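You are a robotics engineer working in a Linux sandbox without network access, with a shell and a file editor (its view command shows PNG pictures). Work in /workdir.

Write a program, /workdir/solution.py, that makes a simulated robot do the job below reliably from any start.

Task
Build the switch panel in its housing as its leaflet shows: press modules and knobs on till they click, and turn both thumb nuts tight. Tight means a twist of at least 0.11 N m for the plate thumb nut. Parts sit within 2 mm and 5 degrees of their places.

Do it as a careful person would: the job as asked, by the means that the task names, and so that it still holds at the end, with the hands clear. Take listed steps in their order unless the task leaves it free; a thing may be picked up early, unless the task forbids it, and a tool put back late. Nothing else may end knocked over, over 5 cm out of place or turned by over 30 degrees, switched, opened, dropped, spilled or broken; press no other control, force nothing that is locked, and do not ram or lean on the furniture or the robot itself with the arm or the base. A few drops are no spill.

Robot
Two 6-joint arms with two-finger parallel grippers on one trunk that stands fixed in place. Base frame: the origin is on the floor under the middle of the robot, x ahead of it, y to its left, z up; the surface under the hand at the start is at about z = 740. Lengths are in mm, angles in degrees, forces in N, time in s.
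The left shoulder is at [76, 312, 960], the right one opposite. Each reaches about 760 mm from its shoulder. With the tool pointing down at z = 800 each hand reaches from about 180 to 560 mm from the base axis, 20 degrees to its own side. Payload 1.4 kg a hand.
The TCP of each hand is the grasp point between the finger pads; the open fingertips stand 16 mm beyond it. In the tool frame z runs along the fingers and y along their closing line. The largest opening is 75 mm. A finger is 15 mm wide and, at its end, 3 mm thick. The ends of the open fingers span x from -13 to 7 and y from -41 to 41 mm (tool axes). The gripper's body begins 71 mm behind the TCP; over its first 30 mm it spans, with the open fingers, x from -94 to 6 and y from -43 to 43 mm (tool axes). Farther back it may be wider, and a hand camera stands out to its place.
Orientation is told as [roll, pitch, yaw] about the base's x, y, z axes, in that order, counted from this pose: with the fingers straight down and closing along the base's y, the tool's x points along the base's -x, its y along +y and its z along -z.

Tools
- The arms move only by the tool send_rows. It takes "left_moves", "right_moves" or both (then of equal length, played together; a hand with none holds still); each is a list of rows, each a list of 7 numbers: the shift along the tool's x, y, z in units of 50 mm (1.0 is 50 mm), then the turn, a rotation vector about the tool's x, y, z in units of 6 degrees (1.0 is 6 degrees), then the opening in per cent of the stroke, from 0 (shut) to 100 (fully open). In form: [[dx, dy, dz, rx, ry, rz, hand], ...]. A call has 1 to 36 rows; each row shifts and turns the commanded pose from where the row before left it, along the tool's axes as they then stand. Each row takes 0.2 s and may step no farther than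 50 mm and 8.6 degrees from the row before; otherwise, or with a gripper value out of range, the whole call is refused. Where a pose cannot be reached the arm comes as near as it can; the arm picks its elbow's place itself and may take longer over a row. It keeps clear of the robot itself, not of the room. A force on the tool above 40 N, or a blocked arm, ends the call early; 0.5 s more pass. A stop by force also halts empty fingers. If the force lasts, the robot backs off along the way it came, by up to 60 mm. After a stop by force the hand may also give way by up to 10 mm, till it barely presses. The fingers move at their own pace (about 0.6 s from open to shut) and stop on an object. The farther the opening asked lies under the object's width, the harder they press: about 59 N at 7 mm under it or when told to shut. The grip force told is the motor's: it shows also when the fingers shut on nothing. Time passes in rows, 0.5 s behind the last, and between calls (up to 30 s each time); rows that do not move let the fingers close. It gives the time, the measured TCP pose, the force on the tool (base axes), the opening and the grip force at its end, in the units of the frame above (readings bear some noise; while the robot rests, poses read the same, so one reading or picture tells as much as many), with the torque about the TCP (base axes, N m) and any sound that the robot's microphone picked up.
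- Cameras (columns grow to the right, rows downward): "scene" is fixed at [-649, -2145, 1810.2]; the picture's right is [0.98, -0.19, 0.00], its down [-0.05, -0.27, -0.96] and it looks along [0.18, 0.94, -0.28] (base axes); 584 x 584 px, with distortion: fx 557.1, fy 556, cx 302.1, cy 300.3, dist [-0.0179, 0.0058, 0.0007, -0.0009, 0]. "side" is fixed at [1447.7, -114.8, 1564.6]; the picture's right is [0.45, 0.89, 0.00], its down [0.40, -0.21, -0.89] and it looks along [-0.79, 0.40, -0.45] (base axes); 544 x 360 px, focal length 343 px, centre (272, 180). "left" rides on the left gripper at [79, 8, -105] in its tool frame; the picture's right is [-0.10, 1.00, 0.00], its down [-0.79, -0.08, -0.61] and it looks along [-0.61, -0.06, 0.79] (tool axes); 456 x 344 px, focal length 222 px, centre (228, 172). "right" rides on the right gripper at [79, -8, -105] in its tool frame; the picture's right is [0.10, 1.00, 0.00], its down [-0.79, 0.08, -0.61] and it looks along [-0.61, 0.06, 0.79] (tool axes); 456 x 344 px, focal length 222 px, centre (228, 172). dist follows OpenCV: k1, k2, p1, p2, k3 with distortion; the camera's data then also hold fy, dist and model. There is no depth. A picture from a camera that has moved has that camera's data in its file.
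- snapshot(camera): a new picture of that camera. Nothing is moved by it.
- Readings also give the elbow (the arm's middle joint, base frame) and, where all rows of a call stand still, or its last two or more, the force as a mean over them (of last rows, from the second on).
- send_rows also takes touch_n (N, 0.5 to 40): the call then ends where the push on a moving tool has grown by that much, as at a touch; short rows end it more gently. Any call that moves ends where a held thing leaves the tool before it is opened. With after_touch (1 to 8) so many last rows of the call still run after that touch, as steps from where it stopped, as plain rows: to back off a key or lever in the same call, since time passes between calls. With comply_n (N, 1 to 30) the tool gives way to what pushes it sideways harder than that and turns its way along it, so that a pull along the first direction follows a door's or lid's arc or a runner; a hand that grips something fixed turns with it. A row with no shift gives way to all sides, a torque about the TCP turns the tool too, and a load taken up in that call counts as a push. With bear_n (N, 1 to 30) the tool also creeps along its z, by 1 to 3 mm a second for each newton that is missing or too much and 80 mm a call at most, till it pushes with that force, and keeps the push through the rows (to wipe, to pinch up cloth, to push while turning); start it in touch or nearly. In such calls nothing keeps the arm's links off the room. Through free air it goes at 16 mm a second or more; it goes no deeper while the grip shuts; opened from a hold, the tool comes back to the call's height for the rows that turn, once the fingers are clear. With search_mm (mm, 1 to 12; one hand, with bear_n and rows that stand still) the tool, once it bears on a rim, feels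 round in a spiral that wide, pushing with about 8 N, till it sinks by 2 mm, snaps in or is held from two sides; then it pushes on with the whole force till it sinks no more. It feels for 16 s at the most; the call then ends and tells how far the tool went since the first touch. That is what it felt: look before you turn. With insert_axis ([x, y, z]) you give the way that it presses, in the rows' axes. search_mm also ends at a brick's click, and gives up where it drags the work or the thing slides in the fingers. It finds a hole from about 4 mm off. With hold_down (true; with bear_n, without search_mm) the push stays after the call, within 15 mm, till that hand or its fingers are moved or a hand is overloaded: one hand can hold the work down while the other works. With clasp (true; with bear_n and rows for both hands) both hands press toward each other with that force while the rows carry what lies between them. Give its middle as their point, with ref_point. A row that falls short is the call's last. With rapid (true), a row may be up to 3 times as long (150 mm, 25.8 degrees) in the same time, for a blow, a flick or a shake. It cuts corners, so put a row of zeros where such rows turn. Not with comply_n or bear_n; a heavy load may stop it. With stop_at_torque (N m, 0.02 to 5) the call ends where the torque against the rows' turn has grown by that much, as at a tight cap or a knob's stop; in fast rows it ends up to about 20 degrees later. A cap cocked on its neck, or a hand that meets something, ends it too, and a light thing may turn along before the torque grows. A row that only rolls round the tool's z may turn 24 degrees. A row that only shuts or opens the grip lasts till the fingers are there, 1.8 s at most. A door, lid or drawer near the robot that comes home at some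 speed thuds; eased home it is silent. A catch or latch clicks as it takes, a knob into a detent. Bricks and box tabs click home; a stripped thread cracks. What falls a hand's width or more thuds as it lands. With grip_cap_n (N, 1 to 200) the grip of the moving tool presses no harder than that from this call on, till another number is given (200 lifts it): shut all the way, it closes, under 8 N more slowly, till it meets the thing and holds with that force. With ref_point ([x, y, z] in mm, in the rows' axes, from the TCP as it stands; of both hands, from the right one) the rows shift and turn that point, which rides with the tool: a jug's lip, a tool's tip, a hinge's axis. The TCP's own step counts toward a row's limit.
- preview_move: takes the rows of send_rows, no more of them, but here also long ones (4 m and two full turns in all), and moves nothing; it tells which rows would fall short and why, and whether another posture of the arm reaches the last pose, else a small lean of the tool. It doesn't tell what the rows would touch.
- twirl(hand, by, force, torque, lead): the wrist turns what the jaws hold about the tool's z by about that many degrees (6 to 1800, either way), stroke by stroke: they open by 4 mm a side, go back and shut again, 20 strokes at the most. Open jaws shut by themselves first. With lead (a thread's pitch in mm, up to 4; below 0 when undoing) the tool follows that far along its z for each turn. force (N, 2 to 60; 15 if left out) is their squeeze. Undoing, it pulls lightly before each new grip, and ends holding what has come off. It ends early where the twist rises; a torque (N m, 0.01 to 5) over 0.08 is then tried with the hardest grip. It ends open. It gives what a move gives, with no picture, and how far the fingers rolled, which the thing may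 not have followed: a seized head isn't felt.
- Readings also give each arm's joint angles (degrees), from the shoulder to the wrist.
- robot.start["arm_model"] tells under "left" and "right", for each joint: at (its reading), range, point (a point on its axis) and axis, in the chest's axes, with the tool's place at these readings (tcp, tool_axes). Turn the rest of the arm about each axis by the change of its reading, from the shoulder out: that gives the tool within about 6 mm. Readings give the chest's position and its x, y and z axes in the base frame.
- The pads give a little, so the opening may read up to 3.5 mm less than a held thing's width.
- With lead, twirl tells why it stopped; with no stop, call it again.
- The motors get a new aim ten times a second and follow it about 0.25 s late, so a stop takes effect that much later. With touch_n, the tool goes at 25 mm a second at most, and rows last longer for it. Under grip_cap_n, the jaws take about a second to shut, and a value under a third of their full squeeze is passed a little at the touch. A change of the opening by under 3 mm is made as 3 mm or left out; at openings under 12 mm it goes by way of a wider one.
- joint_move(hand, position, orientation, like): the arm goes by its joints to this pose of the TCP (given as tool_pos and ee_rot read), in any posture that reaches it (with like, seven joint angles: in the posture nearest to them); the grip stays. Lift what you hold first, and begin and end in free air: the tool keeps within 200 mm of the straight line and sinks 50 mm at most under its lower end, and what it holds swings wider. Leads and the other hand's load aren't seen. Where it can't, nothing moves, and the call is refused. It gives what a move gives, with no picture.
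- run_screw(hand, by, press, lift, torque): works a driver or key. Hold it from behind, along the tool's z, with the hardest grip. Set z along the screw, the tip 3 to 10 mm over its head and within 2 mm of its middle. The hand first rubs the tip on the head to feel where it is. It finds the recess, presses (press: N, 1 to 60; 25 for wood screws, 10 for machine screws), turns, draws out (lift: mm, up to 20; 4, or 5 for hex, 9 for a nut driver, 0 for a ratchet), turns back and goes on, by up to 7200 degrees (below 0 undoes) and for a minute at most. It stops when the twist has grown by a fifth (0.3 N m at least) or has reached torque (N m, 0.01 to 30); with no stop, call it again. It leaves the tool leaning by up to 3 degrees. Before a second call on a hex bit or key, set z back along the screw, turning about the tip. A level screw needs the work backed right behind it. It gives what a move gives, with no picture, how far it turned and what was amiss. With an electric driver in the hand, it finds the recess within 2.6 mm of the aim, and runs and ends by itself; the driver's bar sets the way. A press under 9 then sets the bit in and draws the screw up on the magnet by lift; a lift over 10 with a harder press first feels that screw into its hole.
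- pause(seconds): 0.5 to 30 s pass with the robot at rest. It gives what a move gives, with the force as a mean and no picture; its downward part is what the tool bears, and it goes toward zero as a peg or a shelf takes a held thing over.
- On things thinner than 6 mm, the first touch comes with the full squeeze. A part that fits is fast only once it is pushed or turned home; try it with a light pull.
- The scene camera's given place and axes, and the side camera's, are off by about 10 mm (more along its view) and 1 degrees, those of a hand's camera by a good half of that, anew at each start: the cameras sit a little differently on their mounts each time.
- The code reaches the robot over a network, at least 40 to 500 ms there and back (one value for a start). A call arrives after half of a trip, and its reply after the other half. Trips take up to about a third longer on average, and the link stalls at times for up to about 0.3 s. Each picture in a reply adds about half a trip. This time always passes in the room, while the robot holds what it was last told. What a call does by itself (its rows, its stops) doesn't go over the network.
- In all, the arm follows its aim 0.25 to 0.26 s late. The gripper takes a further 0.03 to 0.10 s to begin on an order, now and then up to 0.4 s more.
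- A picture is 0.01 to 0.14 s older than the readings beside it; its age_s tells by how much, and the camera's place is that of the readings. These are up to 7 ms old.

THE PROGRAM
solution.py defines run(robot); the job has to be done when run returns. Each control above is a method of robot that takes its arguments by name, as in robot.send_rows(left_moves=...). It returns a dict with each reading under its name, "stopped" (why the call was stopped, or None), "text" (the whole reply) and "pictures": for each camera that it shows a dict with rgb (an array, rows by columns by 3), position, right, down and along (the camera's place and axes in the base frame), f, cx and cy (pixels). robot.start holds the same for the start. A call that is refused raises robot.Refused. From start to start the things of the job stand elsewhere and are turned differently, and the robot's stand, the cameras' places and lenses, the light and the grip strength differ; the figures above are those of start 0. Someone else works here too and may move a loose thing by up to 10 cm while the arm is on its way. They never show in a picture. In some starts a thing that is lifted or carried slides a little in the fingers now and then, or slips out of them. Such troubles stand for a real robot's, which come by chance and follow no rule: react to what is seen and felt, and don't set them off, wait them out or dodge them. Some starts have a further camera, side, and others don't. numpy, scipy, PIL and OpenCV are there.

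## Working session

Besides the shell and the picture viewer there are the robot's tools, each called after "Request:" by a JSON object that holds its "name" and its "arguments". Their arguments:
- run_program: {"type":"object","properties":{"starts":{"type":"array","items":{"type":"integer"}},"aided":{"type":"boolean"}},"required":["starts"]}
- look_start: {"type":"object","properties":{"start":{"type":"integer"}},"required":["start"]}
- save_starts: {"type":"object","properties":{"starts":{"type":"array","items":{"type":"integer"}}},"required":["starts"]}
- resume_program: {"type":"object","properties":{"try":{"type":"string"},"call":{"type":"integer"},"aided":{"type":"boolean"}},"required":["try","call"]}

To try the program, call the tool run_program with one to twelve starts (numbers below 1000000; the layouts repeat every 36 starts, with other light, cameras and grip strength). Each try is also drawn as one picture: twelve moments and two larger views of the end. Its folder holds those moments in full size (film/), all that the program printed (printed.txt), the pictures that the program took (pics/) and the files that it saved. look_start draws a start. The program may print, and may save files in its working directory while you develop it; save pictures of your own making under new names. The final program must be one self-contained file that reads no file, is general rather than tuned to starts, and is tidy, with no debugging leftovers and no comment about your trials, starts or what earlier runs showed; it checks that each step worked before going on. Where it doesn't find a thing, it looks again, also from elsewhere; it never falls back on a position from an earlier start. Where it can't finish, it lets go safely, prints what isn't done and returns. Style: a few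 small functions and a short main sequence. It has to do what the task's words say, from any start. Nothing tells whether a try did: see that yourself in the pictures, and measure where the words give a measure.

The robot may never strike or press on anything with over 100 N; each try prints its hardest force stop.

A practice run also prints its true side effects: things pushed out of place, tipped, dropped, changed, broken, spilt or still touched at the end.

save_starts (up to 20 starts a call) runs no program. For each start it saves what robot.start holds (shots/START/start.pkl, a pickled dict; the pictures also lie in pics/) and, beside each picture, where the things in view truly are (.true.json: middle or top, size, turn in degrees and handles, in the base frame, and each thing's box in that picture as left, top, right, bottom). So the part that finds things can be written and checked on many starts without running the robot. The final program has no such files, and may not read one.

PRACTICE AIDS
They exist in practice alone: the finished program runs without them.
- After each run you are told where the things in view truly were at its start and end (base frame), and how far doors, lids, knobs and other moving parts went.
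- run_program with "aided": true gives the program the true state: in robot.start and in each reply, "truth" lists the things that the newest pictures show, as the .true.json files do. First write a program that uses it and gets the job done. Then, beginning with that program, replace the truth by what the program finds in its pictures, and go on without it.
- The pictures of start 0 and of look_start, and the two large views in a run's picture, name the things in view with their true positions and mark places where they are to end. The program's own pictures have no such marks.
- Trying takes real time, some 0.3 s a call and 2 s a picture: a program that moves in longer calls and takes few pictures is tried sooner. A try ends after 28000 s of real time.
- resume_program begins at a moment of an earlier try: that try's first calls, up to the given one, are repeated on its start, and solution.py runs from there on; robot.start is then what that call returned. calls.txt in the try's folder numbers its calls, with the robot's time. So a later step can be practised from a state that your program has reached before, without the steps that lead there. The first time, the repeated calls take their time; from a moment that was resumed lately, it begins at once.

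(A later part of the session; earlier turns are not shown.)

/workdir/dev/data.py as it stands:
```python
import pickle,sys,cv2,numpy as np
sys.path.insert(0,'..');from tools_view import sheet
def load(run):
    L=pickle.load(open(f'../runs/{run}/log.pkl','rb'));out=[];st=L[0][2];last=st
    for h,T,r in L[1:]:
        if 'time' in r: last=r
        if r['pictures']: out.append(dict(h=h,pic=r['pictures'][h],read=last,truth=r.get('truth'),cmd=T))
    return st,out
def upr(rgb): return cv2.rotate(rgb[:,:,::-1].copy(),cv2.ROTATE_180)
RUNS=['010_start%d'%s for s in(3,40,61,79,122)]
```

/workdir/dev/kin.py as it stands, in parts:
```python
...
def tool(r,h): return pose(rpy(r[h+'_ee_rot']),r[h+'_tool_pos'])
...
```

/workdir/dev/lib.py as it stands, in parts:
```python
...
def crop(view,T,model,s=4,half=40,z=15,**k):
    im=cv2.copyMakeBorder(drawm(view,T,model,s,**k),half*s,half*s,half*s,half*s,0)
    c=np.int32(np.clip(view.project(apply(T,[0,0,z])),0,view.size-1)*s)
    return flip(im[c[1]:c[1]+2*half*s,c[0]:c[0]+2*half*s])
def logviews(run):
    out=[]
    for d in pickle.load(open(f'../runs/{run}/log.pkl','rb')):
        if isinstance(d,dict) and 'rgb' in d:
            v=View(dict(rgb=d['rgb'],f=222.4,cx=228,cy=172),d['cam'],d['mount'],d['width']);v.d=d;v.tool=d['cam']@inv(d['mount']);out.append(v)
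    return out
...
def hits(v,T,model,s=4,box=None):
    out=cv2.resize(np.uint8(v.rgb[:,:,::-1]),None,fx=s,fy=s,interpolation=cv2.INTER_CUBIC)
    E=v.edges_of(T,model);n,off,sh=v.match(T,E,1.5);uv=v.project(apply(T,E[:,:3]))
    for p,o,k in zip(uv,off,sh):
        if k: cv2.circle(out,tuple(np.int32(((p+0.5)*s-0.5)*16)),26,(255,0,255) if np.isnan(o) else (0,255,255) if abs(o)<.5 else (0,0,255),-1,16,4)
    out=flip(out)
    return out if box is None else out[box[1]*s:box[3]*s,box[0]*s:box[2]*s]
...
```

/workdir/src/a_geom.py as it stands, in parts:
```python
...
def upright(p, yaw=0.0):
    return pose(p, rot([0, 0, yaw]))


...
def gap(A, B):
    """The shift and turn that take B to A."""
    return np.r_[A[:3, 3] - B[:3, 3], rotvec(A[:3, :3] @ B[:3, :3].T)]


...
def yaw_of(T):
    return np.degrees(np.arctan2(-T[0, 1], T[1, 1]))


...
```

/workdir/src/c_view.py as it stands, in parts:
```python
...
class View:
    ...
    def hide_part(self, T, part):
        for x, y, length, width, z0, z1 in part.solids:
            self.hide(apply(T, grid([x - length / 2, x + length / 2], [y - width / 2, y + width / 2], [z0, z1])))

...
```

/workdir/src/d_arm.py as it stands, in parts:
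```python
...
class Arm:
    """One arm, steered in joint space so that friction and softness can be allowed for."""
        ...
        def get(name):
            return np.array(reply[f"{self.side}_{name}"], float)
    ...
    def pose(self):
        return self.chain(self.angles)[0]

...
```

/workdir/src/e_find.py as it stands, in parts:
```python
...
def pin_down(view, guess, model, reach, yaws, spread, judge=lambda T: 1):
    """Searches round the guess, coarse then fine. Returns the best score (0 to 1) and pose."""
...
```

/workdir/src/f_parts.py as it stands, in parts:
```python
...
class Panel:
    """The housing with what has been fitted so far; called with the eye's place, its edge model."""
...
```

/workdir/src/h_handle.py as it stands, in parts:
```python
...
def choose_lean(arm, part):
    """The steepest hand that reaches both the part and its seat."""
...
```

```bash
cd /workdir && cat src/h_handle.py; ls dev 2>/dev/null; cat dev/hooks.py 2>/dev/null || cat hooks.py
```

```text
# ---------------------------------------------------------------- picking

SURVEY = {"left": ((330, 230, 960, 0, 5), (430, 260, 960, 0, 28), (420, 120, 930, -25, 15),
                   (400, 330, 940, -25, 15), (330, 110, 940, 20, 10), (480, 150, 930, 15, 30)),
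          "right": ((380, -120, 880, 0, 0), (420, -100, 930, 25, 15), (360, -30, 900, -15, 5),
                    (470, -170, 890, 0, 25), (350, -200, 900, 20, 5))}


def park(arm):
    arm.grip = 100.0
    arm.move(moved(arm.pose, (0, 0, max(0, 880 - arm.pose[2, 3]))),
             hand_at((300, 330 if arm.side == "left" else -330, 950)))


def sightings(arm, panel, parts, near=None):
    """Takes a picture; for each part, its best score and its place from the housing."""
    view = arm.look()
    view.hide(apply(arm.housing, grid([-73, 73], [-73, 73], [-43, 2])))
    for part in panel.parts:
        if part.fitted:
            view.hide_part(arm.housing @ pose(part.seat), part)
    found = []
    for part in parts:
        score, T = max(part.spot(view, near), key=lambda f: f[0], default=(0, np.eye(4)))
        found.append((score - part.sure, inv(arm.housing) @ upright(T[:3, 3], (yaw_of(T) + 90) % 180 - 90)))
    return found


def survey(arm, panel, parts):
    """Looks from one place after another until all the parts have been seen well."""
    best = dict.fromkeys(parts, 0)
    arm.grip = 100.0
    for x, y, z, yaw, lean in SURVEY[arm.side]:
        parts = [part for part in parts if best[part] < 0.1]
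        if parts:
            arm.move(hand_at((x, y, z), yaw, lean))
            for part, (score, place) in zip(parts, sightings(arm, panel, parts)):
                if score > best[part]:
                    best[part], part.place = score, place


def facing(arm, part, place):
    """The part's pose in the base frame; a round one is turned to face the shoulder."""
    T = arm.housing @ place
    x, y = T[:2, 3] - arm.points[0, :2]
    return T @ upright((0, 0, 0), np.degrees(np.arctan2(y, x)) - yaw_of(T)) if part.is_round else T


def seat_of(arm, part):
    return facing(arm, part, pose(part.seat))


def choose_lean(arm, part):
    """The steepest hand that reaches both the part and its seat."""
    seat = seat_of(arm, part)
    places = (facing(arm, part, part.place), seat, moved(seat, (0, 0, part.rim + 10)))
    for elbow, leans in ((32, (32, 36, 40, 44, 47)), (24, (47,)), (20, (50, 53, 56))):
        for lean in leans:
            if all(arm.reaches(T @ part.grasp(lean), elbow) for T in places):
                return lean
    return 57


def approach(arm, panel, part):
    """Brings the open fingers round the part, looking on the way. False if it is not where it was."""
    arm.grip = 100.0
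    for height in (65, 30, 0):
        grasp, T = part.grasp(choose_lean(arm, part)), facing(arm, part, part.place)
        goal = moved(T @ grasp, T[:3, 0] * -0.4 * height + [0, 0, height])
        if height:
            arm.move(goal)
        else:
            arm.grip = min(100.0, (part.size + part.room) / 0.75)
            arm.move(moved(goal, (0, 0, 30)), moved(goal, (0, 0, 20)), step=10)
            n = arm.settle(goal, (2, part.room / 6, 3, 2, 2, 2), height=16)
            arm.land(goal, (0, 0, 0), -1)
            note("down", n, gap(arm.pose, goal))
            arm.settle(goal, (1.5, 1, 2, 1.5, 2, 1.5))
        before = part.place
        score, part.place = sightings(arm, panel, [part], T[:3, 3])[0]
        note("spot", height, score, gap(part.place, before))
        if score < 0:
            part.place = None
            return False
        if norm(gap(part.place, before)[:3]) > 8 + height / 2:
            return False
    note("settle", arm.settle(facing(arm, part, part.place) @ grasp, (1, 0.7, 1.2, 1.5, 2, 1)))
    return True


def holds(arm, part):
    return abs(arm.width - part.size) < 2.5


def rise(arm, z=860):
    arm.move(moved(arm.pose, (0, 0, max(z - arm.pose[2, 3], 0))), step=20, rest=2, push=0)


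def pick(arm, panel, part):
    """Takes the part from wherever it lies now and lifts it."""
    for _ in range(6):
        if part.place is None:
            survey(arm, panel, [part])
        if part.place is not None and approach(arm, panel, part):
            arm.held = inv(arm.pose) @ facing(arm, part, part.place)
            arm.jaws(0)
            note("shut", arm.width)
            if holds(arm, part):
                rise(arm, 875)
                return
            arm.jaws(part.size + part.room)
        rise(arm)
    raise Failed(f"the {part.name} could not be picked up")


# ---------------------------------------------------------------- fitting

def measure(arm, panel, part):
    """Looks at the held part and the panel together, and updates where both are."""
    view, guess = arm.look(), arm.pose @ arm.held
    score, T = pin_down(view, guess, part, (3, 3, 3), (0,), (1, 1, 1, 0.3, 0.3, 0.3))
    arm.held = inv(arm.pose) @ T
    view.hide_part(T, part)
    prior = upright(arm.housing[:3, 3], yaw_of(arm.housing))
    share, arm.housing = pin_down(view, prior, panel, (3, 3, 3), (0,), (3, 3, 3, 0.5, 0.5, 0.5))
    note("measure", score, gap(T, guess), share, gap(arm.housing, prior), "off", off_seat(arm, part))


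def off_seat(arm, part):
    return gap(arm.pose @ arm.held, seat_of(arm, part))


def over_seat(arm, part, x, y, z):
    """The tool pose that has the held part this far off its seat."""
    return moved(seat_of(arm, part), (x, y, z)) @ inv(arm.held)


def feel_round(arm, part, x, y):
    """Bears lightly on the rim and stirs, harder each turn, until the part drops in."""
    at, push = arm.held[:3, 3], 3
    aim, q = arm.land(over_seat(arm, part, x, y, part.rim), at, 2), arm.angles
    note("  landed", off_seat(arm, part) - [0, 0, part.rim, 0, 0, 0])
    arm.send([aim + arm.load(q, (0, 0, -push), at)], 2)
    for turn in range(7):
        off = off_seat(arm, part)
        note("  feel", turn, off - [0, 0, part.rim, 0, 0, 0])
        if off[2] < part.rim - 6:
            return True
        if norm(off[:2]) > 5 or turn == 6:
            return False
        a = (turn + np.arange(1, 9) / 8) * 2 * np.pi
        radius = 0.8 + 0.55 * a / (2 * np.pi)
        arm.send([aim + arm.load(q, f, at) for f in np.c_[radius * np.cos(a), radius * np.sin(a), 0 * a - push]], 0)


def enter(arm, panel, part):
    """Starts the held part into or onto its counterpart."""
    at = arm.held[:3, 3]
    arm.move(over_seat(arm, part, 0, 0, part.rim + 50), over_seat(arm, part, 0, 0, part.rim + 16), step=25)
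    measure(arm, panel, part)
    for x, y in np.array([(0, 0), (1, 0), (-1, 0), (0, 0.7), (0, -0.7), (2, 0), (-2, 0), (0, 0)]) + (0.5, 0):
        arm.move(over_seat(arm, part, x, y, part.rim + 8), push=0)
        n = arm.settle(over_seat(arm, part, x, y, part.rim), (1, 1, 2.5, 1, 1.5, 1), at, 6)
        measure(arm, panel, part)
        m = arm.settle(over_seat(arm, part, x, y, part.rim), (0.5, 0.4, 2.5, 1, 1.5, 0.7), at, 4.5)
        note("settled", n, m, off_seat(arm, part))
        if feel_round(arm, part, x, y):
            return
    raise Failed(f"the {part.name} would not go in")


def relax(arm):
    """Takes the load off the arm without moving the tool."""
    for _ in range(2):
        arm.send([arm.aim_for(arm.angles, np.zeros(6))], 2)


def press(arm, part):
    """Slides the part home and presses, harder and harder, until it clicks."""
    arm.heard.clear()
    x, y = off_seat(arm, part)[:2] + [0.6, -0.2]
    goal = over_seat(arm, part, x, y, 0)
    arm.move(goal, step=4, push=4)
    q = arm.solve(goal, arm.angles)[0]
    for push in (8, 13, 18, 23, 28, 32):
        note("  press", off_seat(arm, part), arm.force, arm.heard)
        if arm.heard & {"snap", "click"}:
            break
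        arm.send([arm.aim_for(q, arm.heading) + arm.load(q, (0, 0, -push), arm.held[:3, 3])], 3)
    arm.send([arm.aim_for(q, np.zeros(6))], 3)
    relax(arm)
    note("pressed", off_seat(arm, part), arm.heard)
    return bool(arm.heard & {"snap", "click"})


def let_go(arm, part):
    arm.jaws(part.size + 8)
    arm.held = None
    arm.move(moved(arm.pose, (-5, 0, 25)), moved(arm.pose, (-20, 0, 60)), step=10, push=0)


def fit_module(arm, panel, part):
    pick(arm, panel, part)
    enter(arm, panel, part)
    part.fitted = press(arm, part)
    let_go(arm, part)


an1.py
an10.py
an11.py
an12.py
an13.py
an14.py
an2.py
an3.py
an4.py
an5.py
an6.py
an7.py
an8.py
an9.py
base0.py
build.sh
cal.pkl
cal.py
data.py
e1.py
e10.py
e11.py
e12.py
e13.py
e14.py
e15.py
e16.py
e17.py
e18.py
e2.py
e3.py
e4.py
e5.py
e6.py
e7.py
e8.py
e9.py
f.pkl
f1.py
fitdev.py
h7.pkl
hooks.py
k1.py
k2.py
k3.py
k4.py
kin.py
last.py
lastsend.sh
lib.py
m7.pkl
p7.pkl
resume.py
src_old
t.py
vv.py
import pickle
np.set_printoptions(precision=1,suppress=True,linewidth=200)
LOG=[];NOTES=[];SENDS=[];NOW=[0,0]
def dump():
    pickle.dump(LOG,open('log.pkl','wb'));pickle.dump(SENDS,open('sends.pkl','wb'));open('notes.txt','w').write('\n'.join(NOTES)+'\n')
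def note(*a):
    NOTES.append('%4d %3d '%(NOW[0],len(LOG)-1)+' '.join('%.2f'%x if isinstance(x,(float,np.floating)) else re.sub(r'\s+',' ',str(x)).replace('[ ','[') for x in a))
def P(x,y,z,yaw=0,lean=0): return hand_at((x,y,z),yaw,lean)
_look=Arm.look
def look(self,tag=''):
    v=_look(self);LOG.append(dict(tag=tag,side=self.side,rgb=np.uint8(v.rgb),cam=v.cam,mount=self.mount,width=self.width,link=self.link.copy(),offset=self.offset.copy(),housing=self.housing,held=self.held,time=self.reply['time']));return v
Arm.look=look
_send=Arm.send
def send(self,aims,rest=2,**o):
    q0,a0=self.q.copy(),self.aim.copy();r=_send(self,aims,rest,**o);NOW[0]=self.reply['time']
    SENDS.append(dict(side=self.side,q0=q0,a0=a0,aims=aims,rest=rest,q=self.q.copy(),heading=self.heading.copy(),band=self.band.copy(),centre=self.centre.copy(),force=self.force,moment=self.moment,time=NOW[0],width=self.width))
    if not r: note('STOP',self.reply['stopped'][:110],self.force)
    h=re.findall('heard: .*',self.reply['text'])
    if h: note('   ',h)
    return r
Arm.send=send
def truth(robot,name):
    T=robot.snapshot(camera='side' if 'side' in robot.start['pictures'] else 'scene').get('truth',[])
    return [(t['centre'],t['yaw'],t['tilt'],t['foot_top_z']) for t in T if t['name'].startswith(name)]
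def sound(arm): return [l for l in arm.reply['text'].split('\n') if not l.startswith(('left','right','time','chest'))]
def state(arm): return {k:getattr(arm,k) for k in ('offset','link','band','centre','heading','grip','aim','command','mount','told_mount','housing','held','zero','points','axes','home','limits')}
def save(L,R,panel):
    dump();pickle.dump(dict(left=state(L),right=state(R),fitted=sum(p.fitted for p in panel.parts)),open('state.pkl','wb'))
```

```bash
cd /workdir/dev && cat build.sh resume.py lastsend.sh last.py lib.py; for f in e12 e14 e15 e17 e18; do echo "=== $f"; cat $f.py; done
```

```text
#!/bin/sh
# usage: build.sh experiment.py
cat /workdir/src/[a-y]_*.py /workdir/dev/hooks.py "$1" > /workdir/solution.py
"""usage: resume.py run experiment.py [fitted] -> solution.py with that run's saved state"""
import sys,base64,glob
run,exp=sys.argv[1:3]
blob=base64.b64encode(open(f'/workdir/runs/{run}/state.pkl','rb').read()).decode()
src=''.join(open(f).read() for f in sorted(glob.glob('/workdir/src/[a-y]_*.py')))+open('/workdir/dev/hooks.py').read()
src+=f'''
import base64
STATE=pickle.loads(base64.b64decode("{blob}"))
def restore(robot):
    arms=[]
    for side in ('left','right'):
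        a=Arm.__new__(Arm);a.__dict__.update(STATE[side]);a.robot,a.side,a.heard=robot,side,set();a.read(robot.start);arms.append(a)
    panel=Panel()
    for p in panel.parts[:STATE.get('fitted',6)]: p.fitted=True
    return arms+[panel]
'''
open('/workdir/solution.py','w').write(src+open(exp).read())
grep send_rows /workdir/runs/$1/calls.txt | tail -1
from lib import *
V=logviews(sys.argv[1]);ks=[int(k) for k in sys.argv[2].split(',')];b=[int(k) for k in sys.argv[3].split(',')] if len(sys.argv)>3 else (0,0,456,344);s=float(sys.argv[4]) if len(sys.argv)>4 else 1
sheet([flip(np.uint8(V[k].rgb[:,:,::-1])) for k in ks],'../v/a.png',int(1830//((b[2]-b[0])*s)),s,b,[k%len(V) for k in ks])
import glob,pickle,sys,time
for f in sorted(glob.glob('/workdir/src/[a-y]_*.py')): exec(compile(open(f).read(),f,'exec'))
from data import *
np.set_printoptions(precision=2,suppress=True,linewidth=190)
def drawm(view,T,model,s=2,col=(0,255,255),out=None,mask=False):
    if out is None:
        im=np.uint8(view.rgb[:,:,::-1]).copy()
        if mask: im[view.hidden>0]=im[view.hidden>0]//2+np.uint8([60,0,60])
        out=cv2.resize(im,None,fx=s,fy=s,interpolation=cv2.INTER_CUBIC)
    if T is not None:
      for p in view.project(apply(T,view.edges_of(T,model)[:,:3])):
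        if np.abs(p).max()<2000: cv2.circle(out,tuple(np.int32(((p+0.5)*s-0.5)*16)),14,col,-1,16,4)
    return out
def flip(im): return cv2.rotate(im,cv2.ROTATE_180)
def crop(view,T,model,s=4,half=40,z=15,**k):
    im=cv2.copyMakeBorder(drawm(view,T,model,s,**k),half*s,half*s,half*s,half*s,0)
    c=np.int32(np.clip(view.project(apply(T,[0,0,z])),0,view.size-1)*s)
    return flip(im[c[1]:c[1]+2*half*s,c[0]:c[0]+2*half*s])
def logviews(run):
    out=[]
    for d in pickle.load(open(f'../runs/{run}/log.pkl','rb')):
        if isinstance(d,dict) and 'rgb' in d:
            v=View(dict(rgb=d['rgb'],f=222.4,cx=228,cy=172),d['cam'],d['mount'],d['width']);v.d=d;v.tool=d['cam']@inv(d['mount']);out.append(v)
    return out
def bundle(items,make,p0,psd,spread,its=5,reach=2):
    """items: [view,T,extra]; make(p,extra)->model(eye); returns p"""
    p=np.array(p0,float);m=len(p);T0=[i[1] for i in items]
    for it in range(its):
        N=m+6*len(items);A=np.zeros((N,N));b=np.zeros(N);res=[]
        for i,(v,T,x) in enumerate(items):
            eye=apply(inv(T),v.cam[:3,3]);E,vis=make(p,x,eye);n,off,sh=v.match(T,E,reach);ok=~np.isnan(off)&vis;uv=v.project(apply(T,E[:,:3]))
            def f(z):
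                E2=make(p+z[:m],x,eye)[0]
                return ((v.project(apply(moved(T,z[m:m+3],z[m+3:]),E2[:,:3]))-uv)*n).sum(1)[ok] if len(E2)==len(E) else np.zeros(ok.sum())
            J=np.array([f(e*1e-4)/1e-4 for e in np.eye(m+6)]).T;r=off[ok];w=1/(1+(r/.4)**2)/.4**2;k=np.r_[0:m,m+6*i:m+6+6*i]
            A[np.ix_(k,k)]+=J.T@(J*w[:,None]);b[k]+=J.T@(w*r);res.append(np.median(np.abs(r)))
            pw=1/np.array(spread)**2;A[k[m:],k[m:]]+=pw;g=gap(T0[i],T);b[k[m:]]+=pw*g
        pw=1/np.array(psd)**2;A[:m,:m]+=np.diag(pw);b[:m]+=pw*(p0-p)
        x=np.linalg.solve(A,b);p+=x[:m]
        for i,z in enumerate(items): z[1]=moved(z[1],x[m+6*i:m+3+6*i],x[m+3+6*i:m+6+6*i])
    print('res',np.median(res),np.max(res),'\np',p,'\nsd',np.sqrt(np.diag(inv(A))[:m]));return p
def hits(v,T,model,s=4,box=None):
    out=cv2.resize(np.uint8(v.rgb[:,:,::-1]),None,fx=s,fy=s,interpolation=cv2.INTER_CUBIC)
    E=v.edges_of(T,model);n,off,sh=v.match(T,E,1.5);uv=v.project(apply(T,E[:,:3]))
    for p,o,k in zip(uv,off,sh):
        if k: cv2.circle(out,tuple(np.int32(((p+0.5)*s-0.5)*16)),26,(255,0,255) if np.isnan(o) else (0,255,255) if abs(o)<.5 else (0,0,255),-1,16,4)
    out=flip(out)
    return out if box is None else out[box[1]*s:box[3]*s,box[0]*s:box[2]*s]
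def logarm(run,side):
    a=Arm.__new__(Arm);a.__dict__.update(pickle.load(open(f'../runs/{run}/state.pkl','rb'))[side]);a.side=side;return a
def sends(run): return pickle.load(open(f'../runs/{run}/sends.pkl','rb'))
=== e12
def run(robot):
    L=Arm(robot,'left');R=Arm(robot,'right');panel=Panel()
    try:
        park(L)
        note(find_mount(R));calibrate(R,panel);note(R.offset,R.housing[:3,3],yaw_of(R.housing))
        H=R.housing
        for x,y,z,yaw,lean in SURVEY['right']: R.move(P(x,y,z,yaw,lean));R.look('survey')
        for x,y,z,yaw,lean in [(-20,-215,80,0,30),(10,-215,40,0,36),(20,-215,15,0,40),(-10,-190,60,25,30),(-10,-230,60,-25,30)]:
            R.move(P(*apply(H,(x,y,z)),yaw,lean));R.look('plate')
        R.move(P(*apply(H,(-150,-200,70)),0,20))
        for y in (-230,-190,-140,-85,-35):
          for x,z,yaw,lean in [(-165,50,25,15),(-150,20,30,32)]:
            R.move(P(*apply(H,(x,y,z)),yaw,lean));R.look('strip')
        park(R)
        note(find_mount(L));calibrate(L,panel);note(L.offset,L.housing[:3,3],yaw_of(L.housing))
        survey(L,panel.modules)
        for part in panel.modules: note(part.name,None if part.place is None else (part.place[:3,3],round(yaw_of(part.place))))
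        for part in panel.modules:
            note('=====',part.name)
            fit_module(L,panel,part)
        H=L.housing
        for x,y,z,yaw,lean in ((-70, 50, 100, -55, 25), (-70, 10, 90, -15, 28), (-60, 40, 70, 5, 38), (-30, 40, 50, -30, 38)):
            L.move(P(*apply(H,(x,y,z)),yaw,lean));L.look('full')
        park(L)
        print([p.fitted for p in panel.modules])
    finally:
        dump();pickle.dump(dict(left=state(L),right=state(R)),open('state.pkl','wb'))
=== e14
def run(robot):
    L,R,panel=restore(robot);part=panel.plate
    try:
        x,y=off_seat(R,part)[:2]
        for push in (2,5,8):
            R.move(over_seat(R,part,x,y,0),step=3,push=push);note(push,off_seat(R,part),R.force)
        R.move(over_seat(R,part,x,y,0),push=0);relax(R);note(off_seat(R,part));R.look('seated')
        let_go(R,part);part.fitted=True
        v=R.look('plate on');s,H=pin_down(v,R.housing,panel,(4,4,4),(0,),(3,3,3,.5,.5,.5));note(s,gap(H,R.housing))
        note(truth(robot,'brass c'))
        part=panel.nuts[1]
        pick(R,panel,part);note('lean',tilt_of(R.pose@pose(R=DOWN)))
        at=R.held[:3,3]
        R.move(over_seat(R,part,0,0,part.rim+50),over_seat(R,part,0,0,part.rim+16),step=25);measure(R,panel,part)
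        R.settle(over_seat(R,part,0,0,part.rim),(1,1,2.5,1,1.5,1),at,6);measure(R,panel,part)
        note(R.settle(over_seat(R,part,0,0,part.rim),(0.5,0.4,2.5,1,1.5,.7),at,4.5));measure(R,panel,part)
        note(feel_round(R,part,0,0));measure(R,panel,part)
        note(truth(robot,'plate th'))
    finally: save(L,R,panel)
=== e15
def run(robot):
    L,R,panel=restore(robot);part=panel.nuts[1]
    try:
        R.held=inv(R.pose)@moved(R.pose@R.held,(3.3,1.4,-.7));at=R.held[:3,3];held=R.held
        R.move(moved(R.pose,(0,0,15)),push=0)
        d=seat_of(R,part)[:3,0];e=seat_of(R,part)[:3,1]
        R.move(over_seat(R,part,0,0,18));measure(R,panel,part);R.held=held
        for r,t in ((4,0),(-4,0),(3,0),(-3,0),(2,0),(-2,0),(0,2),(0,-2),(1,0),(-1,0),(0,1),(0,0)):
            x,y=(d*r+e*t)[:2];G=over_seat(R,part,x,y,part.rim)
            R.move(moved(G,(0,0,9)),push=0);n=R.settle(G,(0.5,0.4,2.5,1,1.5,1),at,5)
            aim=R.land(G,at,3);q=R.angles;Z=lambda:np.r_[off_seat(R,part)[:3]@d,off_seat(R,part)[:3]@e,off_seat(R,part)[2]]
            a=Z();R.send([aim+R.load(q,(0,0,-3),at)],2);b=Z();R.send([aim],2);c=Z()
            v=R.look('peck');s,H=pin_down(v,R.housing,panel,(3,3,3),(0,),(3,3,3,.5,.5,.5));g=gap(R.pose@held,H@pose(part.seat))[:3]
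            note(r,t,n,a,b,c,'seen',np.r_[g@d,g@e,g[2]],truth(robot,'plate th')[-1])
    finally: save(L,R,panel)
=== e17
def run(robot):
    L,R,panel=restore(robot);part=panel.nuts[1]
    try:
        S=seat_of(R,part);S[:2,3]+=S[:2,0]*-.6
        def tr(): t=truth(robot,'plate th');return [(x[1],x[3][0]) for x in t if x[0][0]>500]
        G=lambda a,z=0: moved(S@upright((0,0,0),a)@part.grasp(32),(0,0,z+1));tight=0
        for k in range(18):
            R.move(R.pose,push=0,rest=1);R.jaws(32)
            R.move(*[G(a,1) for a in range(-30,41,10)]);n=R.settle(G(40),(2,2,2.5,3,3,4))
            R.jaws(0,grip_cap_n=[12,12,25,40,59][tight]);t0=tr();out=[]
            for b in (20,0,-20,-40):
                R.move(G(b+10,-1),G(b,-1),push=1,turn=5.1,rest=2);out.append((gap(R.pose,G(b))[5],R.moment[2]*10))
            t1=tr();d=(t0[0][0]-t1[0][0]+90)%360-90
            note(k,R.reply['right_finger_force'],d,t1,np.array(out).T,R.heard)
            tight+=d<45
            if tight>4: break
        R.look()
    finally: save(L,R,panel)
=== e18
def run(robot):
    L,R,panel=restore(robot);part=panel.nuts[1];panel.plate.fitted=True
    try:
        relax(R);R.jaws(32,grip_cap_n=200);R.held=None;S=seat_of(R,part)
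        for a,z,lean in ((-40,0,32),(0,0,32),(0,30,32),(30,0,32),(0,0,42),(0,65,32)):
            G=moved(S@upright((0,0,0),a)@part.grasp(lean),S[:3,0]*-.4*z+(0,0,z+1));R.move(G);R.look('nut')
        part.fitted=True
        part=panel.knobs[0];pick(R,panel,part);note('lean',tilt_of(R.pose@pose(R=DOWN)),R.width)
        at=R.held[:3,3];d=seat_of(R,part)[:3,0];e=seat_of(R,part)[:3,1]
        R.move(over_seat(R,part,0,0,part.rim+50),over_seat(R,part,0,0,part.rim+16),step=25);measure(R,panel,part)
        R.settle(over_seat(R,part,0,0,part.rim),(1,1,2.5,1,1.5,1),at,6);measure(R,panel,part);held=R.held
        for r,t in ((0,0),(6,0),(4.5,0),(3,0),(1.5,0),(-1.5,0),(-3,0)):
            x,y=(d*r+e*t)[:2];G=over_seat(R,part,x,y,part.rim)
            R.move(moved(G,(0,0,9)),push=0);n=R.settle(G,(0.5,0.4,2.5,1,1.5,1),at,5)
            aim=R.land(G,at,3);q=R.angles;Z=lambda:np.r_[off_seat(R,part)[:3]@d,off_seat(R,part)[:3]@e,off_seat(R,part)[2]]
            a=Z();R.send([aim+R.load(q,(0,0,-2),at)],2);b=Z();R.send([aim],2);c=Z()
            v=R.look('peck');s,H=pin_down(v,R.housing,panel,(3,3,3),(0,),(3,3,3,.5,.5,.5));g=gap(R.pose@held,H@pose(part.seat))[:3]
            note(r,t,n,a,b,c,'seen',np.r_[g@d,g@e,g[2]],truth(robot,'yellow dimmer k'))
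    finally: save(L,R,panel)
```

```bash
cd /workdir && ls runs; cat runs/022_start0/notes.txt | tail -70; cat dev/k4.py
```

```text
003_start9
004_start0
005_start0
006_start0
007_start0
008_start0
008_start41
009_start0
010_start122
010_start3
010_start40
010_start61
010_start79
011_start0
011_start40
012_start0
013_start0
014_start0
015_start0
016_start0
016_start40
016_start61
017_start0
018_start0
019_start0
020_start0
021_start0
022_start0
1319   7 spot 65 0.24 [2.5 1. 0.4 0. 0. 0. ]
1322   8 spot 30 0.15 [-0.7 -0.7 -0. -0. -0. -0. ]
1327   8 down 1 [-1. -1.1 -1.5 -0.7 0.9 -0.5]
1328   9 spot 0 0.17 [0.1 0. -0.1 0. 0. 0. ]
1328   9 settle 0
1331   9 shut 22.50
1333   9 lean 32.74 22.50
1337  10 measure 0.94 [0.2 -0. -0.2 -0. -0. 0. ] 0.71 [0.1 0.2 -1.4 0.3 -0.1 -0.2] off [-5.5 0.3 19.2 -0.3 0.5 0.5]
1343  11 measure 0.82 [0.2 0.2 -0.2 -0. -0. -0. ] 0.74 [0.2 1.7 1.2 0.4 -0.3 0.1] off [0.1 -1.7 12.9 0. 0.1 -0.1]
1351  12 0 0 1 [1.4 0.1 11.9] [1.2 0.1 11.4] [1.6 0.1 11.8] seen [2. 1.3 13.1] [([529.0, 33.0, 816.0], -69.0, 1, [807.0, 824.0])]
1368  13 6 0 7 [6.5 0.1 11.6] [6.8 0.1 11. ] [7.3 0.1 11.7] seen [8.2 1.3 12.5] [([533.0, 36.0, 815.0], -68.0, 1, [807.0, 824.0])]
1380  14 4.50 0 4 [6. -0. 11.5] [5.3 -0. 11.3] [5.9 -0. 11.6] seen [6.7 1.5 12.7] [([532.0, 35.0, 815.0], -69.0, 1, [807.0, 824.0])]
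1392  15 3 0 4 [4.2 -0.1 11.9] [3.7 -0.1 11.2] [4. -0.1 11.7] seen [4.9 1.4 12.6] [([531.0, 34.0, 815.0], -68.0, 1, [807.0, 824.0])]
1401  16 1.50 0 2 [1.8 0.2 11.5] [1.4 0.1 11. ] [1.9 0.1 11.4] seen [2.5 1.5 12.8] [([529.0, 33.0, 815.0], -68.0, 1, [807.0, 824.0])]
1414  17 -1.50 0 4 [-2.2 -0. 8.7] [-2.7 -0.2 3.2] [-2.3 -0.3 3.7] seen [-1.5 0. 3.7] [([526.0, 30.0, 807.0], -68.0, 1, [798.0, 816.0])]
1427  18 -3 0 5 [-2.4 0. 12.8] [-2.6 0. 5.1] [-2.4 -0.1 5.4] seen [-1.6 0.2 5.7] [([526.0, 30.0, 809.0], -69.0, 1, [801.0, 818.0])]
from lib import *
names='sl sw oy rx rz ry fl fw fz hl hw hz sr sz pr pz'.split()
p0=np.array([42.6,23.6,73,73,2.2,73,48,27,1,31.5,21.2,11.2,2.5,15,3,24.2])
def make(p,k,eye):
    sl,sw,oy,rx,rz,ry,fl,fw,fz,hl,hw,hz,sr,sz,pr,pz=p;E=[];B=[(0,0,146,146,-43,0)]
    for i,(c,(x,y)) in enumerate(SLOTS.items()):
        if i>=k: E.append(rectangle(x,y,sl,sw,0,1));continue
        E+=[rectangle(x,y,fl,fw,fz,0,6),rectangle(x,y,hl,hw,hz,0,6)];B+=[(x,y,fl,fw,0,fz),(x,y,hl,hw,0,hz)]
        if c in DIMMERS: E.append(drum_edges(eye-[x,y,0],pr,14,pz,.3,8)[-16::2]+[x,y,0,0,0,0,0]);B.append((x,y,4,4,0,24))
        else: B.append((x,y,24,14,0,15.7))
    for s in (1,-1):
        E+=[line((-56,s*oy,0),(56,s*oy,0),0,14,0),line((s*rx,-68,rz),(s*rx,68,rz),0,16,0)]+[line((s*62,t*ry,rz),(s*71,t*ry,rz),0,3,0) for t in (1,-1)]
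        E.append(drum_edges(eye-[0,s*60,0],sr,4,sz-1,.3,8)[-16::2]+[0,s*60,0,0,0,0,0])
    E=np.vstack(E);return E,in_sight(eye,E[:,:3],B)
def mod(p,k):
    def m(eye): E,vis=make(p,k,eye);return E[vis]
    return m
items=[]
for run in ('016_start0','016_start40','016_start61','017_start0'):
    V=logviews(run);k=0;prev=None
    for v in V:
        d=v.d
        if d['tag'] in('full','empty'): items.append([v,d['housing'],6])
        elif d['tag']=='' and d['held'] is not None and run[:3]=='016':
            c=(inv(d['housing'])@v.tool@d['held'])[:2,3];k=int(np.argmin([norm(c-s) for s in SLOTS.values()]));v.hide_part(v.tool@d['held'],Module('blue'));items.append([v,d['housing'],k])
for it in items: it[1]=pin_down(it[0],it[1],mod(p0,it[2]),(6,6,4),(0,),(5,5,5,1,1,1))[1]
p=bundle(items,make,p0,np.ones(len(p0)),(5,5,5,1,1,1),6)
print(dict(zip(names,p.round(2).tolist())));print(np.array([v.fit(T,mod(p,k),(5,5,5,1,1,1),(2,1.5))[1] for v,T,k in items]))
v,T,k=items[-1];a=hits(v,T,mod(p,k),4,(20,175,390,344));v,T,k=[i for i in items if i[2]==4][3];cv2.imwrite('../v/a.png',np.vstack([a,hits(v,T,mod(p,k),4,(20,175,390,344))]))
```

```bash
cd /workdir/dev && cat data.py; ls ../shots | tr '\n' ' '; cat > r1.py <<'E'
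from lib import *
import json
class Rb: pass
for s in (0,3,25,29,1,2):
    rb=Rb();rb.start=pickle.load(open(f'../shots/{s}/start.pkl','rb'))
    T={}
    for f in glob.glob(f'../shots/{s}/pics/*.true.json'):
        d=json.load(open(f));d=d if isinstance(d,list) else d.get('things',d)
        for t in d: T[t['name']]=t
    print(s,{k[:14]:tuple(int(x) for x in v['centre']) for k,v in T.items() if any(w in k for w in ('nut','knob','hous','cover'))})
E
python r1.py
```

```text
import pickle,sys,cv2,numpy as np
sys.path.insert(0,'..');from tools_view import sheet
def load(run):
    L=pickle.load(open(f'../runs/{run}/log.pkl','rb'));out=[];st=L[0][2];last=st
    for h,T,r in L[1:]:
        if 'time' in r: last=r
        if r['pictures']: out.append(dict(h=h,pic=r['pictures'][h],read=last,truth=r.get('truth'),cmd=T))
    return st,out
def upr(rgb): return cv2.rotate(rgb[:,:,::-1].copy(),cv2.ROTATE_180)
RUNS=['010_start%d'%s for s in(3,40,61,79,122)]
0 1 10 11 12 13 14 15 16 17 18 19 2 20 21 22 23 24 25 26 27 28 29 3 30 31 32 33 34 35 4 5 6 7 8 9 0 {'brass cover pl': (590, -185, 760), 'plate thumb nu': (425, -58, 755), 'black dimmer k': (425, -110, 756), 'blue dimmer kn': (425, -162, 756), 'yellow dimmer ': (425, -214, 756)}
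3 {'brass cover pl': (640, -185, 760), 'plate thumb nu': (473, -43, 755), 'black dimmer k': (475, -110, 756), 'blue dimmer kn': (475, -162, 756), 'yellow dimmer ': (475, -214, 756)}
25 {'brass cover pl': (640, -135, 760), 'plate thumb nu': (481, -23, 755), 'black dimmer k': (475, -60, 756), 'blue dimmer kn': (475, -112, 756), 'yellow dimmer ': (475, -164, 756)}
29 {'brass cover pl': (640, -135, 760), 'plate thumb nu': (484, 7, 755), 'black dimmer k': (477, -36, 756), 'blue dimmer kn': (475, -112, 756), 'yellow dimmer ': (475, -164, 756)}
1 {'brass cover pl': (590, -185, 760), 'plate thumb nu': (425, -58, 755), 'black dimmer k': (425, -110, 756), 'blue dimmer kn': (425, -162, 756), 'yellow dimmer ': (423, -229, 756)}
2 {'brass cover pl': (590, -185, 760), 'plate thumb nu': (430, -41, 755), 'black dimmer k': (430, -98, 756), 'blue dimmer kn': (425, -162, 756), 'yellow dimmer ': (423, -230, 756)}
```

```bash
cd /workdir/dev && cat > r1.py <<'E'
from lib import *
import json
class Rb: pass
for s in range(36):
    rb=Rb();rb.start=pickle.load(open(f'../shots/{s}/start.pkl','rb'))
    T={}
    for f in glob.glob(f'../shots/{s}/pics/*.true.json'):
        d=json.load(open(f));d=d if isinstance(d,list) else d.get('things',d)
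        for t in d: T[(t['name'],tuple(t['centre']))]=t
    plate=[k[1] for k in T if 'cover' in k[0]][0];H=upright((plate[0]-30,plate[1]+215,783))
    A={k:Arm(rb,k) for k in('left','right')};p=Panel();out=[]
    for a in A.values(): a.housing=H
    nuts=sorted([k[1] for k in T if 'thumb nut' in k[0]],key=lambda c:-c[1])
    for part,c in list(zip(p.nuts,nuts))+[(kn,[k[1] for k in T if k[0].startswith(kn.colour+' dimmer k')][0]) for kn in p.knobs]+[(p.plate,plate)]:
        part.place=inv(H)@pose((c[0],c[1],748 if part is not p.plate else 752));out.append('%s %d,%d L%d R%d'%(part.name[:3],c[0],c[1],choose_lean(A['left'],part),choose_lean(A['right'],part)))
    print(s,H[:2,3],' | '.join(out))
E
python r1.py
```

```text
0 [560.  30.] thu 415,-9 L32 R40 | thu 425,-58 L32 R32 | yel 425,-214 L36 R32 | blu 425,-162 L32 R32 | bla 425,-110 L32 R40 | cov 590,-185 L57 R32
1 [560.  30.] thu 427,-19 L32 R40 | thu 425,-58 L32 R32 | yel 423,-229 L40 R32 | blu 425,-162 L32 R32 | bla 425,-110 L32 R40 | cov 590,-185 L57 R32
2 [560.  30.] thu 425,-6 L32 R36 | thu 430,-41 L32 R32 | yel 423,-230 L40 R32 | blu 425,-162 L32 R32 | bla 430,-98 L32 R40 | cov 590,-185 L57 R32
3 [610.  30.] thu 475,-6 L32 R47 | thu 473,-43 L40 R32 | yel 475,-214 L44 R32 | blu 475,-162 L44 R44 | bla 475,-110 L36 R50 | cov 640,-185 L57 R44
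4 [560.  80.] thu 425,44 L32 R44 | thu 422,9 L32 R32 | yel 418,-129 L32 R32 | blu 428,-77 L32 R40 | bla 429,-33 L32 R47 | cov 590,-135 L57 R44
5 [560.  30.] thu 425,-6 L32 R40 | thu 426,-44 L32 R32 | yel 426,-229 L40 R32 | blu 425,-162 L32 R32 | bla 425,-110 L32 R40 | cov 590,-185 L57 R32
6 [560.  30.] thu 431,-18 L32 R40 | thu 432,-66 L32 R32 | yel 429,-227 L40 R32 | blu 425,-162 L32 R32 | bla 425,-110 L32 R40 | cov 590,-185 L57 R32
7 [560.  30.] thu 421,-18 L32 R40 | thu 425,-58 L32 R32 | yel 431,-226 L40 R32 | blu 425,-162 L32 R32 | bla 425,-110 L32 R40 | cov 590,-185 L57 R32
8 [560.  30.] thu 427,-20 L32 R40 | thu 433,-66 L32 R32 | yel 425,-214 L36 R32 | blu 420,-175 L32 R32 | bla 425,-110 L32 R40 | cov 590,-185 L57 R36
9 [560.  30.] thu 431,-20 L32 R40 | thu 422,-70 L32 R32 | yel 429,-228 L40 R32 | blu 425,-162 L32 R32 | bla 425,-110 L32 R40 | cov 590,-185 L57 R36
10 [560.  30.] thu 425,-6 L32 R40 | thu 421,-43 L32 R32 | yel 425,-214 L36 R32 | blu 420,-147 L32 R32 | bla 423,-94 L32 R40 | cov 590,-185 L57 R36
11 [560.  80.] thu 425,44 L32 R44 | thu 423,-19 L32 R32 | yel 425,-164 L32 R32 | blu 425,-112 L32 R40 | bla 425,-60 L32 R47 | cov 590,-135 L57 R44
12 [560.  30.] thu 425,-20 L32 R40 | thu 433,-71 L32 R32 | yel 425,-214 L36 R32 | blu 425,-161 L32 R32 | bla 425,-110 L32 R40 | cov 590,-185 L57 R36
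13 [560.  30.] thu 424,-7 L32 R36 | thu 425,-58 L32 R32 | yel 425,-214 L36 R32 | blu 425,-162 L32 R32 | bla 425,-110 L32 R40 | cov 590,-185 L57 R32
14 [560.  30.] thu 418,-24 L32 R40 | thu 424,-72 L32 R32 | yel 425,-214 L36 R32 | blu 425,-162 L32 R32 | bla 425,-110 L32 R40 | cov 590,-185 L57 R32
15 [560.  30.] thu 434,-21 L32 R40 | thu 425,-58 L32 R32 | yel 425,-214 L36 R32 | blu 425,-162 L32 R32 | bla 425,-110 L32 R40 | cov 590,-185 L57 R36
16 [560.  30.] thu 425,-6 L32 R40 | thu 414,-53 L32 R32 | yel 423,-228 L36 R32 | blu 425,-162 L32 R32 | bla 425,-110 L32 R40 | cov 590,-185 L57 R32
17 [560.  80.] thu 425,44 L32 R44 | thu 425,-8 L32 R32 | yel 425,-164 L32 R32 | blu 425,-112 L32 R40 | bla 432,-48 L32 R47 | cov 590,-135 L57 R44
18 [560.  30.] thu 425,-6 L32 R40 | thu 427,-71 L32 R32 | yel 425,-214 L36 R32 | blu 425,-162 L32 R32 | bla 425,-110 L32 R40 | cov 590,-185 L57 R36
19 [560.  80.] thu 423,28 L32 R44 | thu 425,-8 L32 R32 | yel 425,-164 L32 R32 | blu 425,-111 L32 R40 | bla 425,-60 L32 R47 | cov 590,-135 L57 R44
20 [560.  30.] thu 432,-21 L32 R40 | thu 425,-58 L32 R32 | yel 425,-214 L36 R32 | blu 425,-162 L32 R32 | bla 425,-110 L32 R40 | cov 590,-185 L57 R32
21 [560.  30.] thu 428,-17 L32 R40 | thu 425,-73 L32 R32 | yel 425,-214 L36 R32 | blu 426,-161 L32 R32 | bla 425,-110 L32 R40 | cov 590,-185 L57 R32
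22 [560.  30.] thu 421,-20 L32 R40 | thu 416,-70 L32 R32 | yel 425,-214 L36 R32 | blu 425,-162 L32 R32 | bla 425,-110 L32 R40 | cov 590,-185 L57 R32
23 [560.  30.] thu 425,-6 L32 R40 | thu 414,-65 L32 R32 | yel 425,-214 L36 R32 | blu 425,-162 L32 R32 | bla 422,-124 L32 R40 | cov 590,-185 L57 R32
24 [560.  30.] thu 422,-21 L32 R40 | thu 425,-58 L32 R32 | yel 425,-214 L36 R32 | blu 425,-162 L32 R32 | bla 425,-110 L32 R40 | cov 590,-185 L57 R32
25 [610.  80.] thu 475,30 L32 R53 | thu 481,-23 L36 R40 | yel 475,-164 L32 R40 | blu 475,-112 L40 R47 | bla 475,-60 L36 R56 | cov 640,-135 L57 R53
26 [560.  30.] thu 425,-6 L32 R40 | thu 425,-58 L32 R32 | yel 425,-214 L36 R32 | blu 425,-162 L32 R32 | bla 425,-110 L32 R40 | cov 590,-185 L57 R36
27 [560.  30.] thu 434,-12 L32 R40 | thu 425,-58 L32 R32 | yel 425,-214 L36 R32 | blu 425,-162 L32 R32 | bla 425,-110 L32 R40 | cov 590,-185 L57 R32
28 [560.  30.] thu 421,-22 L32 R40 | thu 425,-58 L32 R32 | yel 425,-214 L36 R32 | blu 425,-162 L32 R32 | bla 425,-110 L32 R40 | cov 590,-185 L57 R32
29 [610.  80.] thu 475,44 L32 R53 | thu 484,7 L36 R40 | yel 475,-164 L32 R40 | blu 475,-112 L40 R47 | bla 477,-36 L32 R56 | cov 640,-135 L57 R53
30 [560.  30.] thu 425,-6 L32 R40 | thu 433,-43 L32 R32 | yel 425,-214 L36 R32 | blu 425,-162 L32 R32 | bla 425,-110 L32 R40 | cov 590,-185 L57 R32
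31 [560.  30.] thu 421,-22 L32 R40 | thu 425,-58 L32 R32 | yel 425,-214 L36 R32 | blu 425,-162 L32 R32 | bla 424,-95 L32 R40 | cov 590,-185 L57 R36
32 [560.  30.] thu 430,-20 L32 R40 | thu 425,-58 L32 R32 | yel 425,-214 L36 R32 | blu 425,-162 L32 R32 | bla 424,-96 L32 R40 | cov 590,-185 L57 R32
33 [560.  30.] thu 425,-22 L32 R40 | thu 425,-58 L32 R32 | yel 425,-214 L36 R32 | blu 425,-162 L32 R32 | bla 429,-96 L32 R40 | cov 590,-185 L57 R32
34 [560.  30.] thu 425,-6 L32 R40 | thu 421,-69 L32 R32 | yel 425,-214 L36 R32 | blu 425,-162 L32 R32 | bla 425,-110 L32 R40 | cov 590,-185 L57 R32
35 [560.  30.] thu 425,-20 L32 R40 | thu 425,-58 L32 R32 | yel 419,-228 L36 R32 | blu 425,-162 L32 R32 | bla 425,-110 L32 R40 | cov 590,-185 L57 R32
```

```bash
cd /workdir/dev && cat > k5.py <<'E'
from lib import *
V=logviews('022_start0');panel=Panel()
for p in panel.parts[:7]: p.fitted=True
print([(i,v.d['tag']) for i,v in enumerate(V)])
nut=panel.nuts[1]
ims=[]
for i in range(6):
    v=V[i];h=v.hidden.copy();v.hide_part(v.d['housing']@pose(nut.seat),nut)
    s,H=pin_down(v,v.d['housing'],panel,(4,4,4),(0,),(3,3,3,.5,.5,.5));v.hidden=h
    S=H@pose(nut.seat);s2,T=pin_down(v,S,nut,(5,5,5),(0,),(10,10,10,.3,.3,.3));ray=S[:3,3]-v.cam[:3,3];d=norm(ray);ray/=d
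    e=gap(T,S)[:3];print(i,round(s,2),round(s2,2),'dist',round(d),'along',round(e@ray,1),'rest',e-ray*(e@ray),'H',H[:3,3],yaw_of(H))
    ims.append(crop(v,S,nut,6,28,8))
kn=panel.knobs[0]
for i in range(10,19):
    v=V[i];h=v.hidden.copy();G=v.tool@v.d['held'];v.hide_part(G,kn)
    s,H=pin_down(v,v.d['housing'],panel,(4,4,4),(0,),(3,3,3,.5,.5,.5));v.hidden=h
    S=H@pose(kn.seat);s2,T=pin_down(v,G,kn,(5,5,5),(0,),(10,10,10,.3,.3,.3));ray=T[:3,3]-v.cam[:3,3];d=norm(ray);ray/=d
    print(i,round(s,2),round(s2,2),'dist',round(d),'off',gap(T,S)[:3],'ray',ray,'H',H[:3,3],yaw_of(H))
    if i in(12,17,18): ims.append(crop(v,T,kn,6,28,8))
cv2.imwrite('../v/a.png',np.vstack([np.hstack(ims[:5]),np.hstack(ims[5:]+[ims[0]*0])]))
E
python k5.py
```

```text
[(0, 'nut'), (1, 'nut'), (2, 'nut'), (3, 'nut'), (4, 'nut'), (5, 'nut'), (6, ''), (7, ''), (8, ''), (9, ''), (10, ''), (11, ''), (12, 'peck'), (13, 'peck'), (14, 'peck'), (15, 'peck'), (16, 'peck'), (17, 'peck'), (18, 'peck')]
0 0.65 0.98 dist 147 along -4.0 rest [-0.01 -0.05 -0.01] H [578.69  18.89 784.45] -0.8188433555412399
1 0.71 0.86 dist 152 along -7.3 rest [ 0.77 -0.82  0.5 ] H [580.27  21.54 783.42] -0.8247943064962446
2 0.7 0.89 dist 178 along -5.6 rest [ 0.8  -0.48  0.62] H [579.93  21.31 782.79] -0.5937801099902649
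3 0.72 0.77 dist 145 along -2.3 rest [-0.34  0.47  0.47] H [578.38  17.58 783.12] -0.7243426178894801
4 0.77 0.91 dist 148 along -6.3 rest [ 0.6  -0.97  0.14] H [580.09  21.32 784.25] -0.7453676072719645
5 0.68 0.95 dist 212 along -5.0 rest [ 0.61 -0.03  0.55] H [580.2   20.92 783.06] -0.6784448488002763
10 0.68 0.94 dist 148 off [-5.44  0.4  19.26] ray [ 0.7   0.53 -0.48] H [580.04  19.81 782.47] -1.0123851732664508
11 0.74 0.82 dist 148 off [ 0.31 -1.42 12.79] ray [ 0.71  0.53 -0.47] H [580.21  21.48 783.76] -0.9191731523074587
12 0.69 0.79 dist 148 off [ 1.38  2.43 12.79] ray [ 0.71  0.52 -0.48] H [580.05  20.06 782.18] -0.905811292625231
13 0.62 0.85 dist 148 off [ 6.41  5.65 12.42] ray [ 0.7   0.52 -0.49] H [579.46  19.7  782.58] -0.9964495784426755
14 0.73 0.91 dist 148 off [ 4.98  4.99 12.64] ray [ 0.71  0.52 -0.47] H [580.04  19.64 782.11] -0.9730214200155046
15 0.7 0.91 dist 148 off [ 3.31  3.89 12.8 ] ray [ 0.71  0.52 -0.48] H [580.22  19.61 782.83] -1.0151172749007242
16 0.7 0.82 dist 149 off [ 1.83  3.02 12.43] ray [ 0.71  0.52 -0.47] H [580.04  19.77 782.32] -1.0185195698399556
17 0.64 0.85 dist 148 off [-0.79 -0.59  3.27] ray [ 0.7   0.52 -0.48] H [578.88  20.6  783.96] -0.7385216441735375
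18 0.68 0.82 dist 147 off [-1.44 -0.87  5.89] ray [ 0.71  0.52 -0.47] H [578.98  20.78 783.7 ] -0.5636525293054319
```

View /workdir/v/a.png

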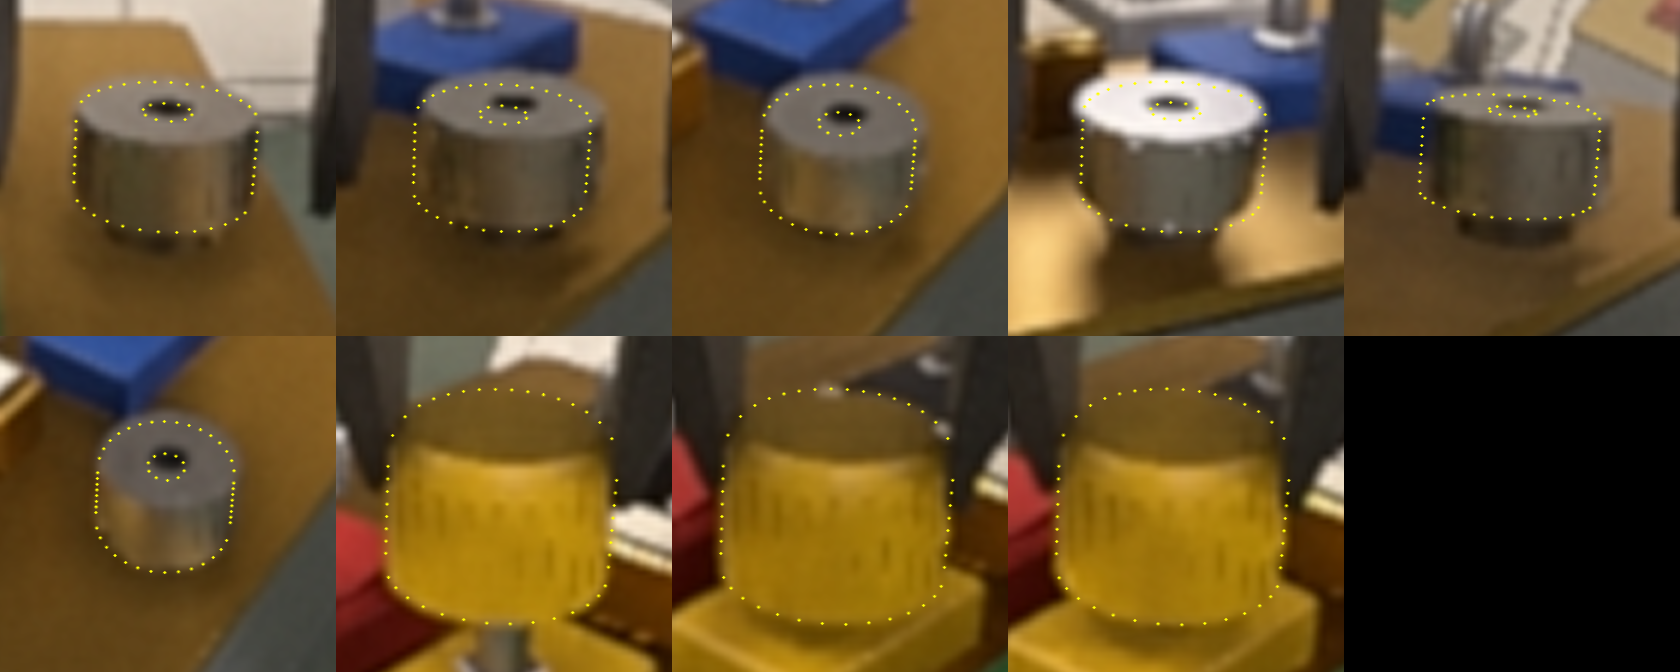

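```bash
cd /workdir/dev && cat > k6.py <<'E'
from lib import *
V=logviews('022_start0');panel=Panel()
for p in panel.parts[:7]: p.fitted=True
nut=panel.nuts[1];kn=panel.knobs[0];ims=[]
for i in (1,12):
    v=V[i];v.hide_part(v.d['housing']@pose(nut.seat),nut)
    if i>9: v.hide_part(v.tool@v.d['held'],kn)
    s,H=pin_down(v,v.d['housing'],panel,(4,4,4),(0,),(3,3,3,.5,.5,.5))
    ims.append(hits(v,H,panel,5,(40,170,400,330)))
cv2.imwrite('../v/a.png',np.vstack(ims))
E
python k6.py
```

```text
(no output)
```

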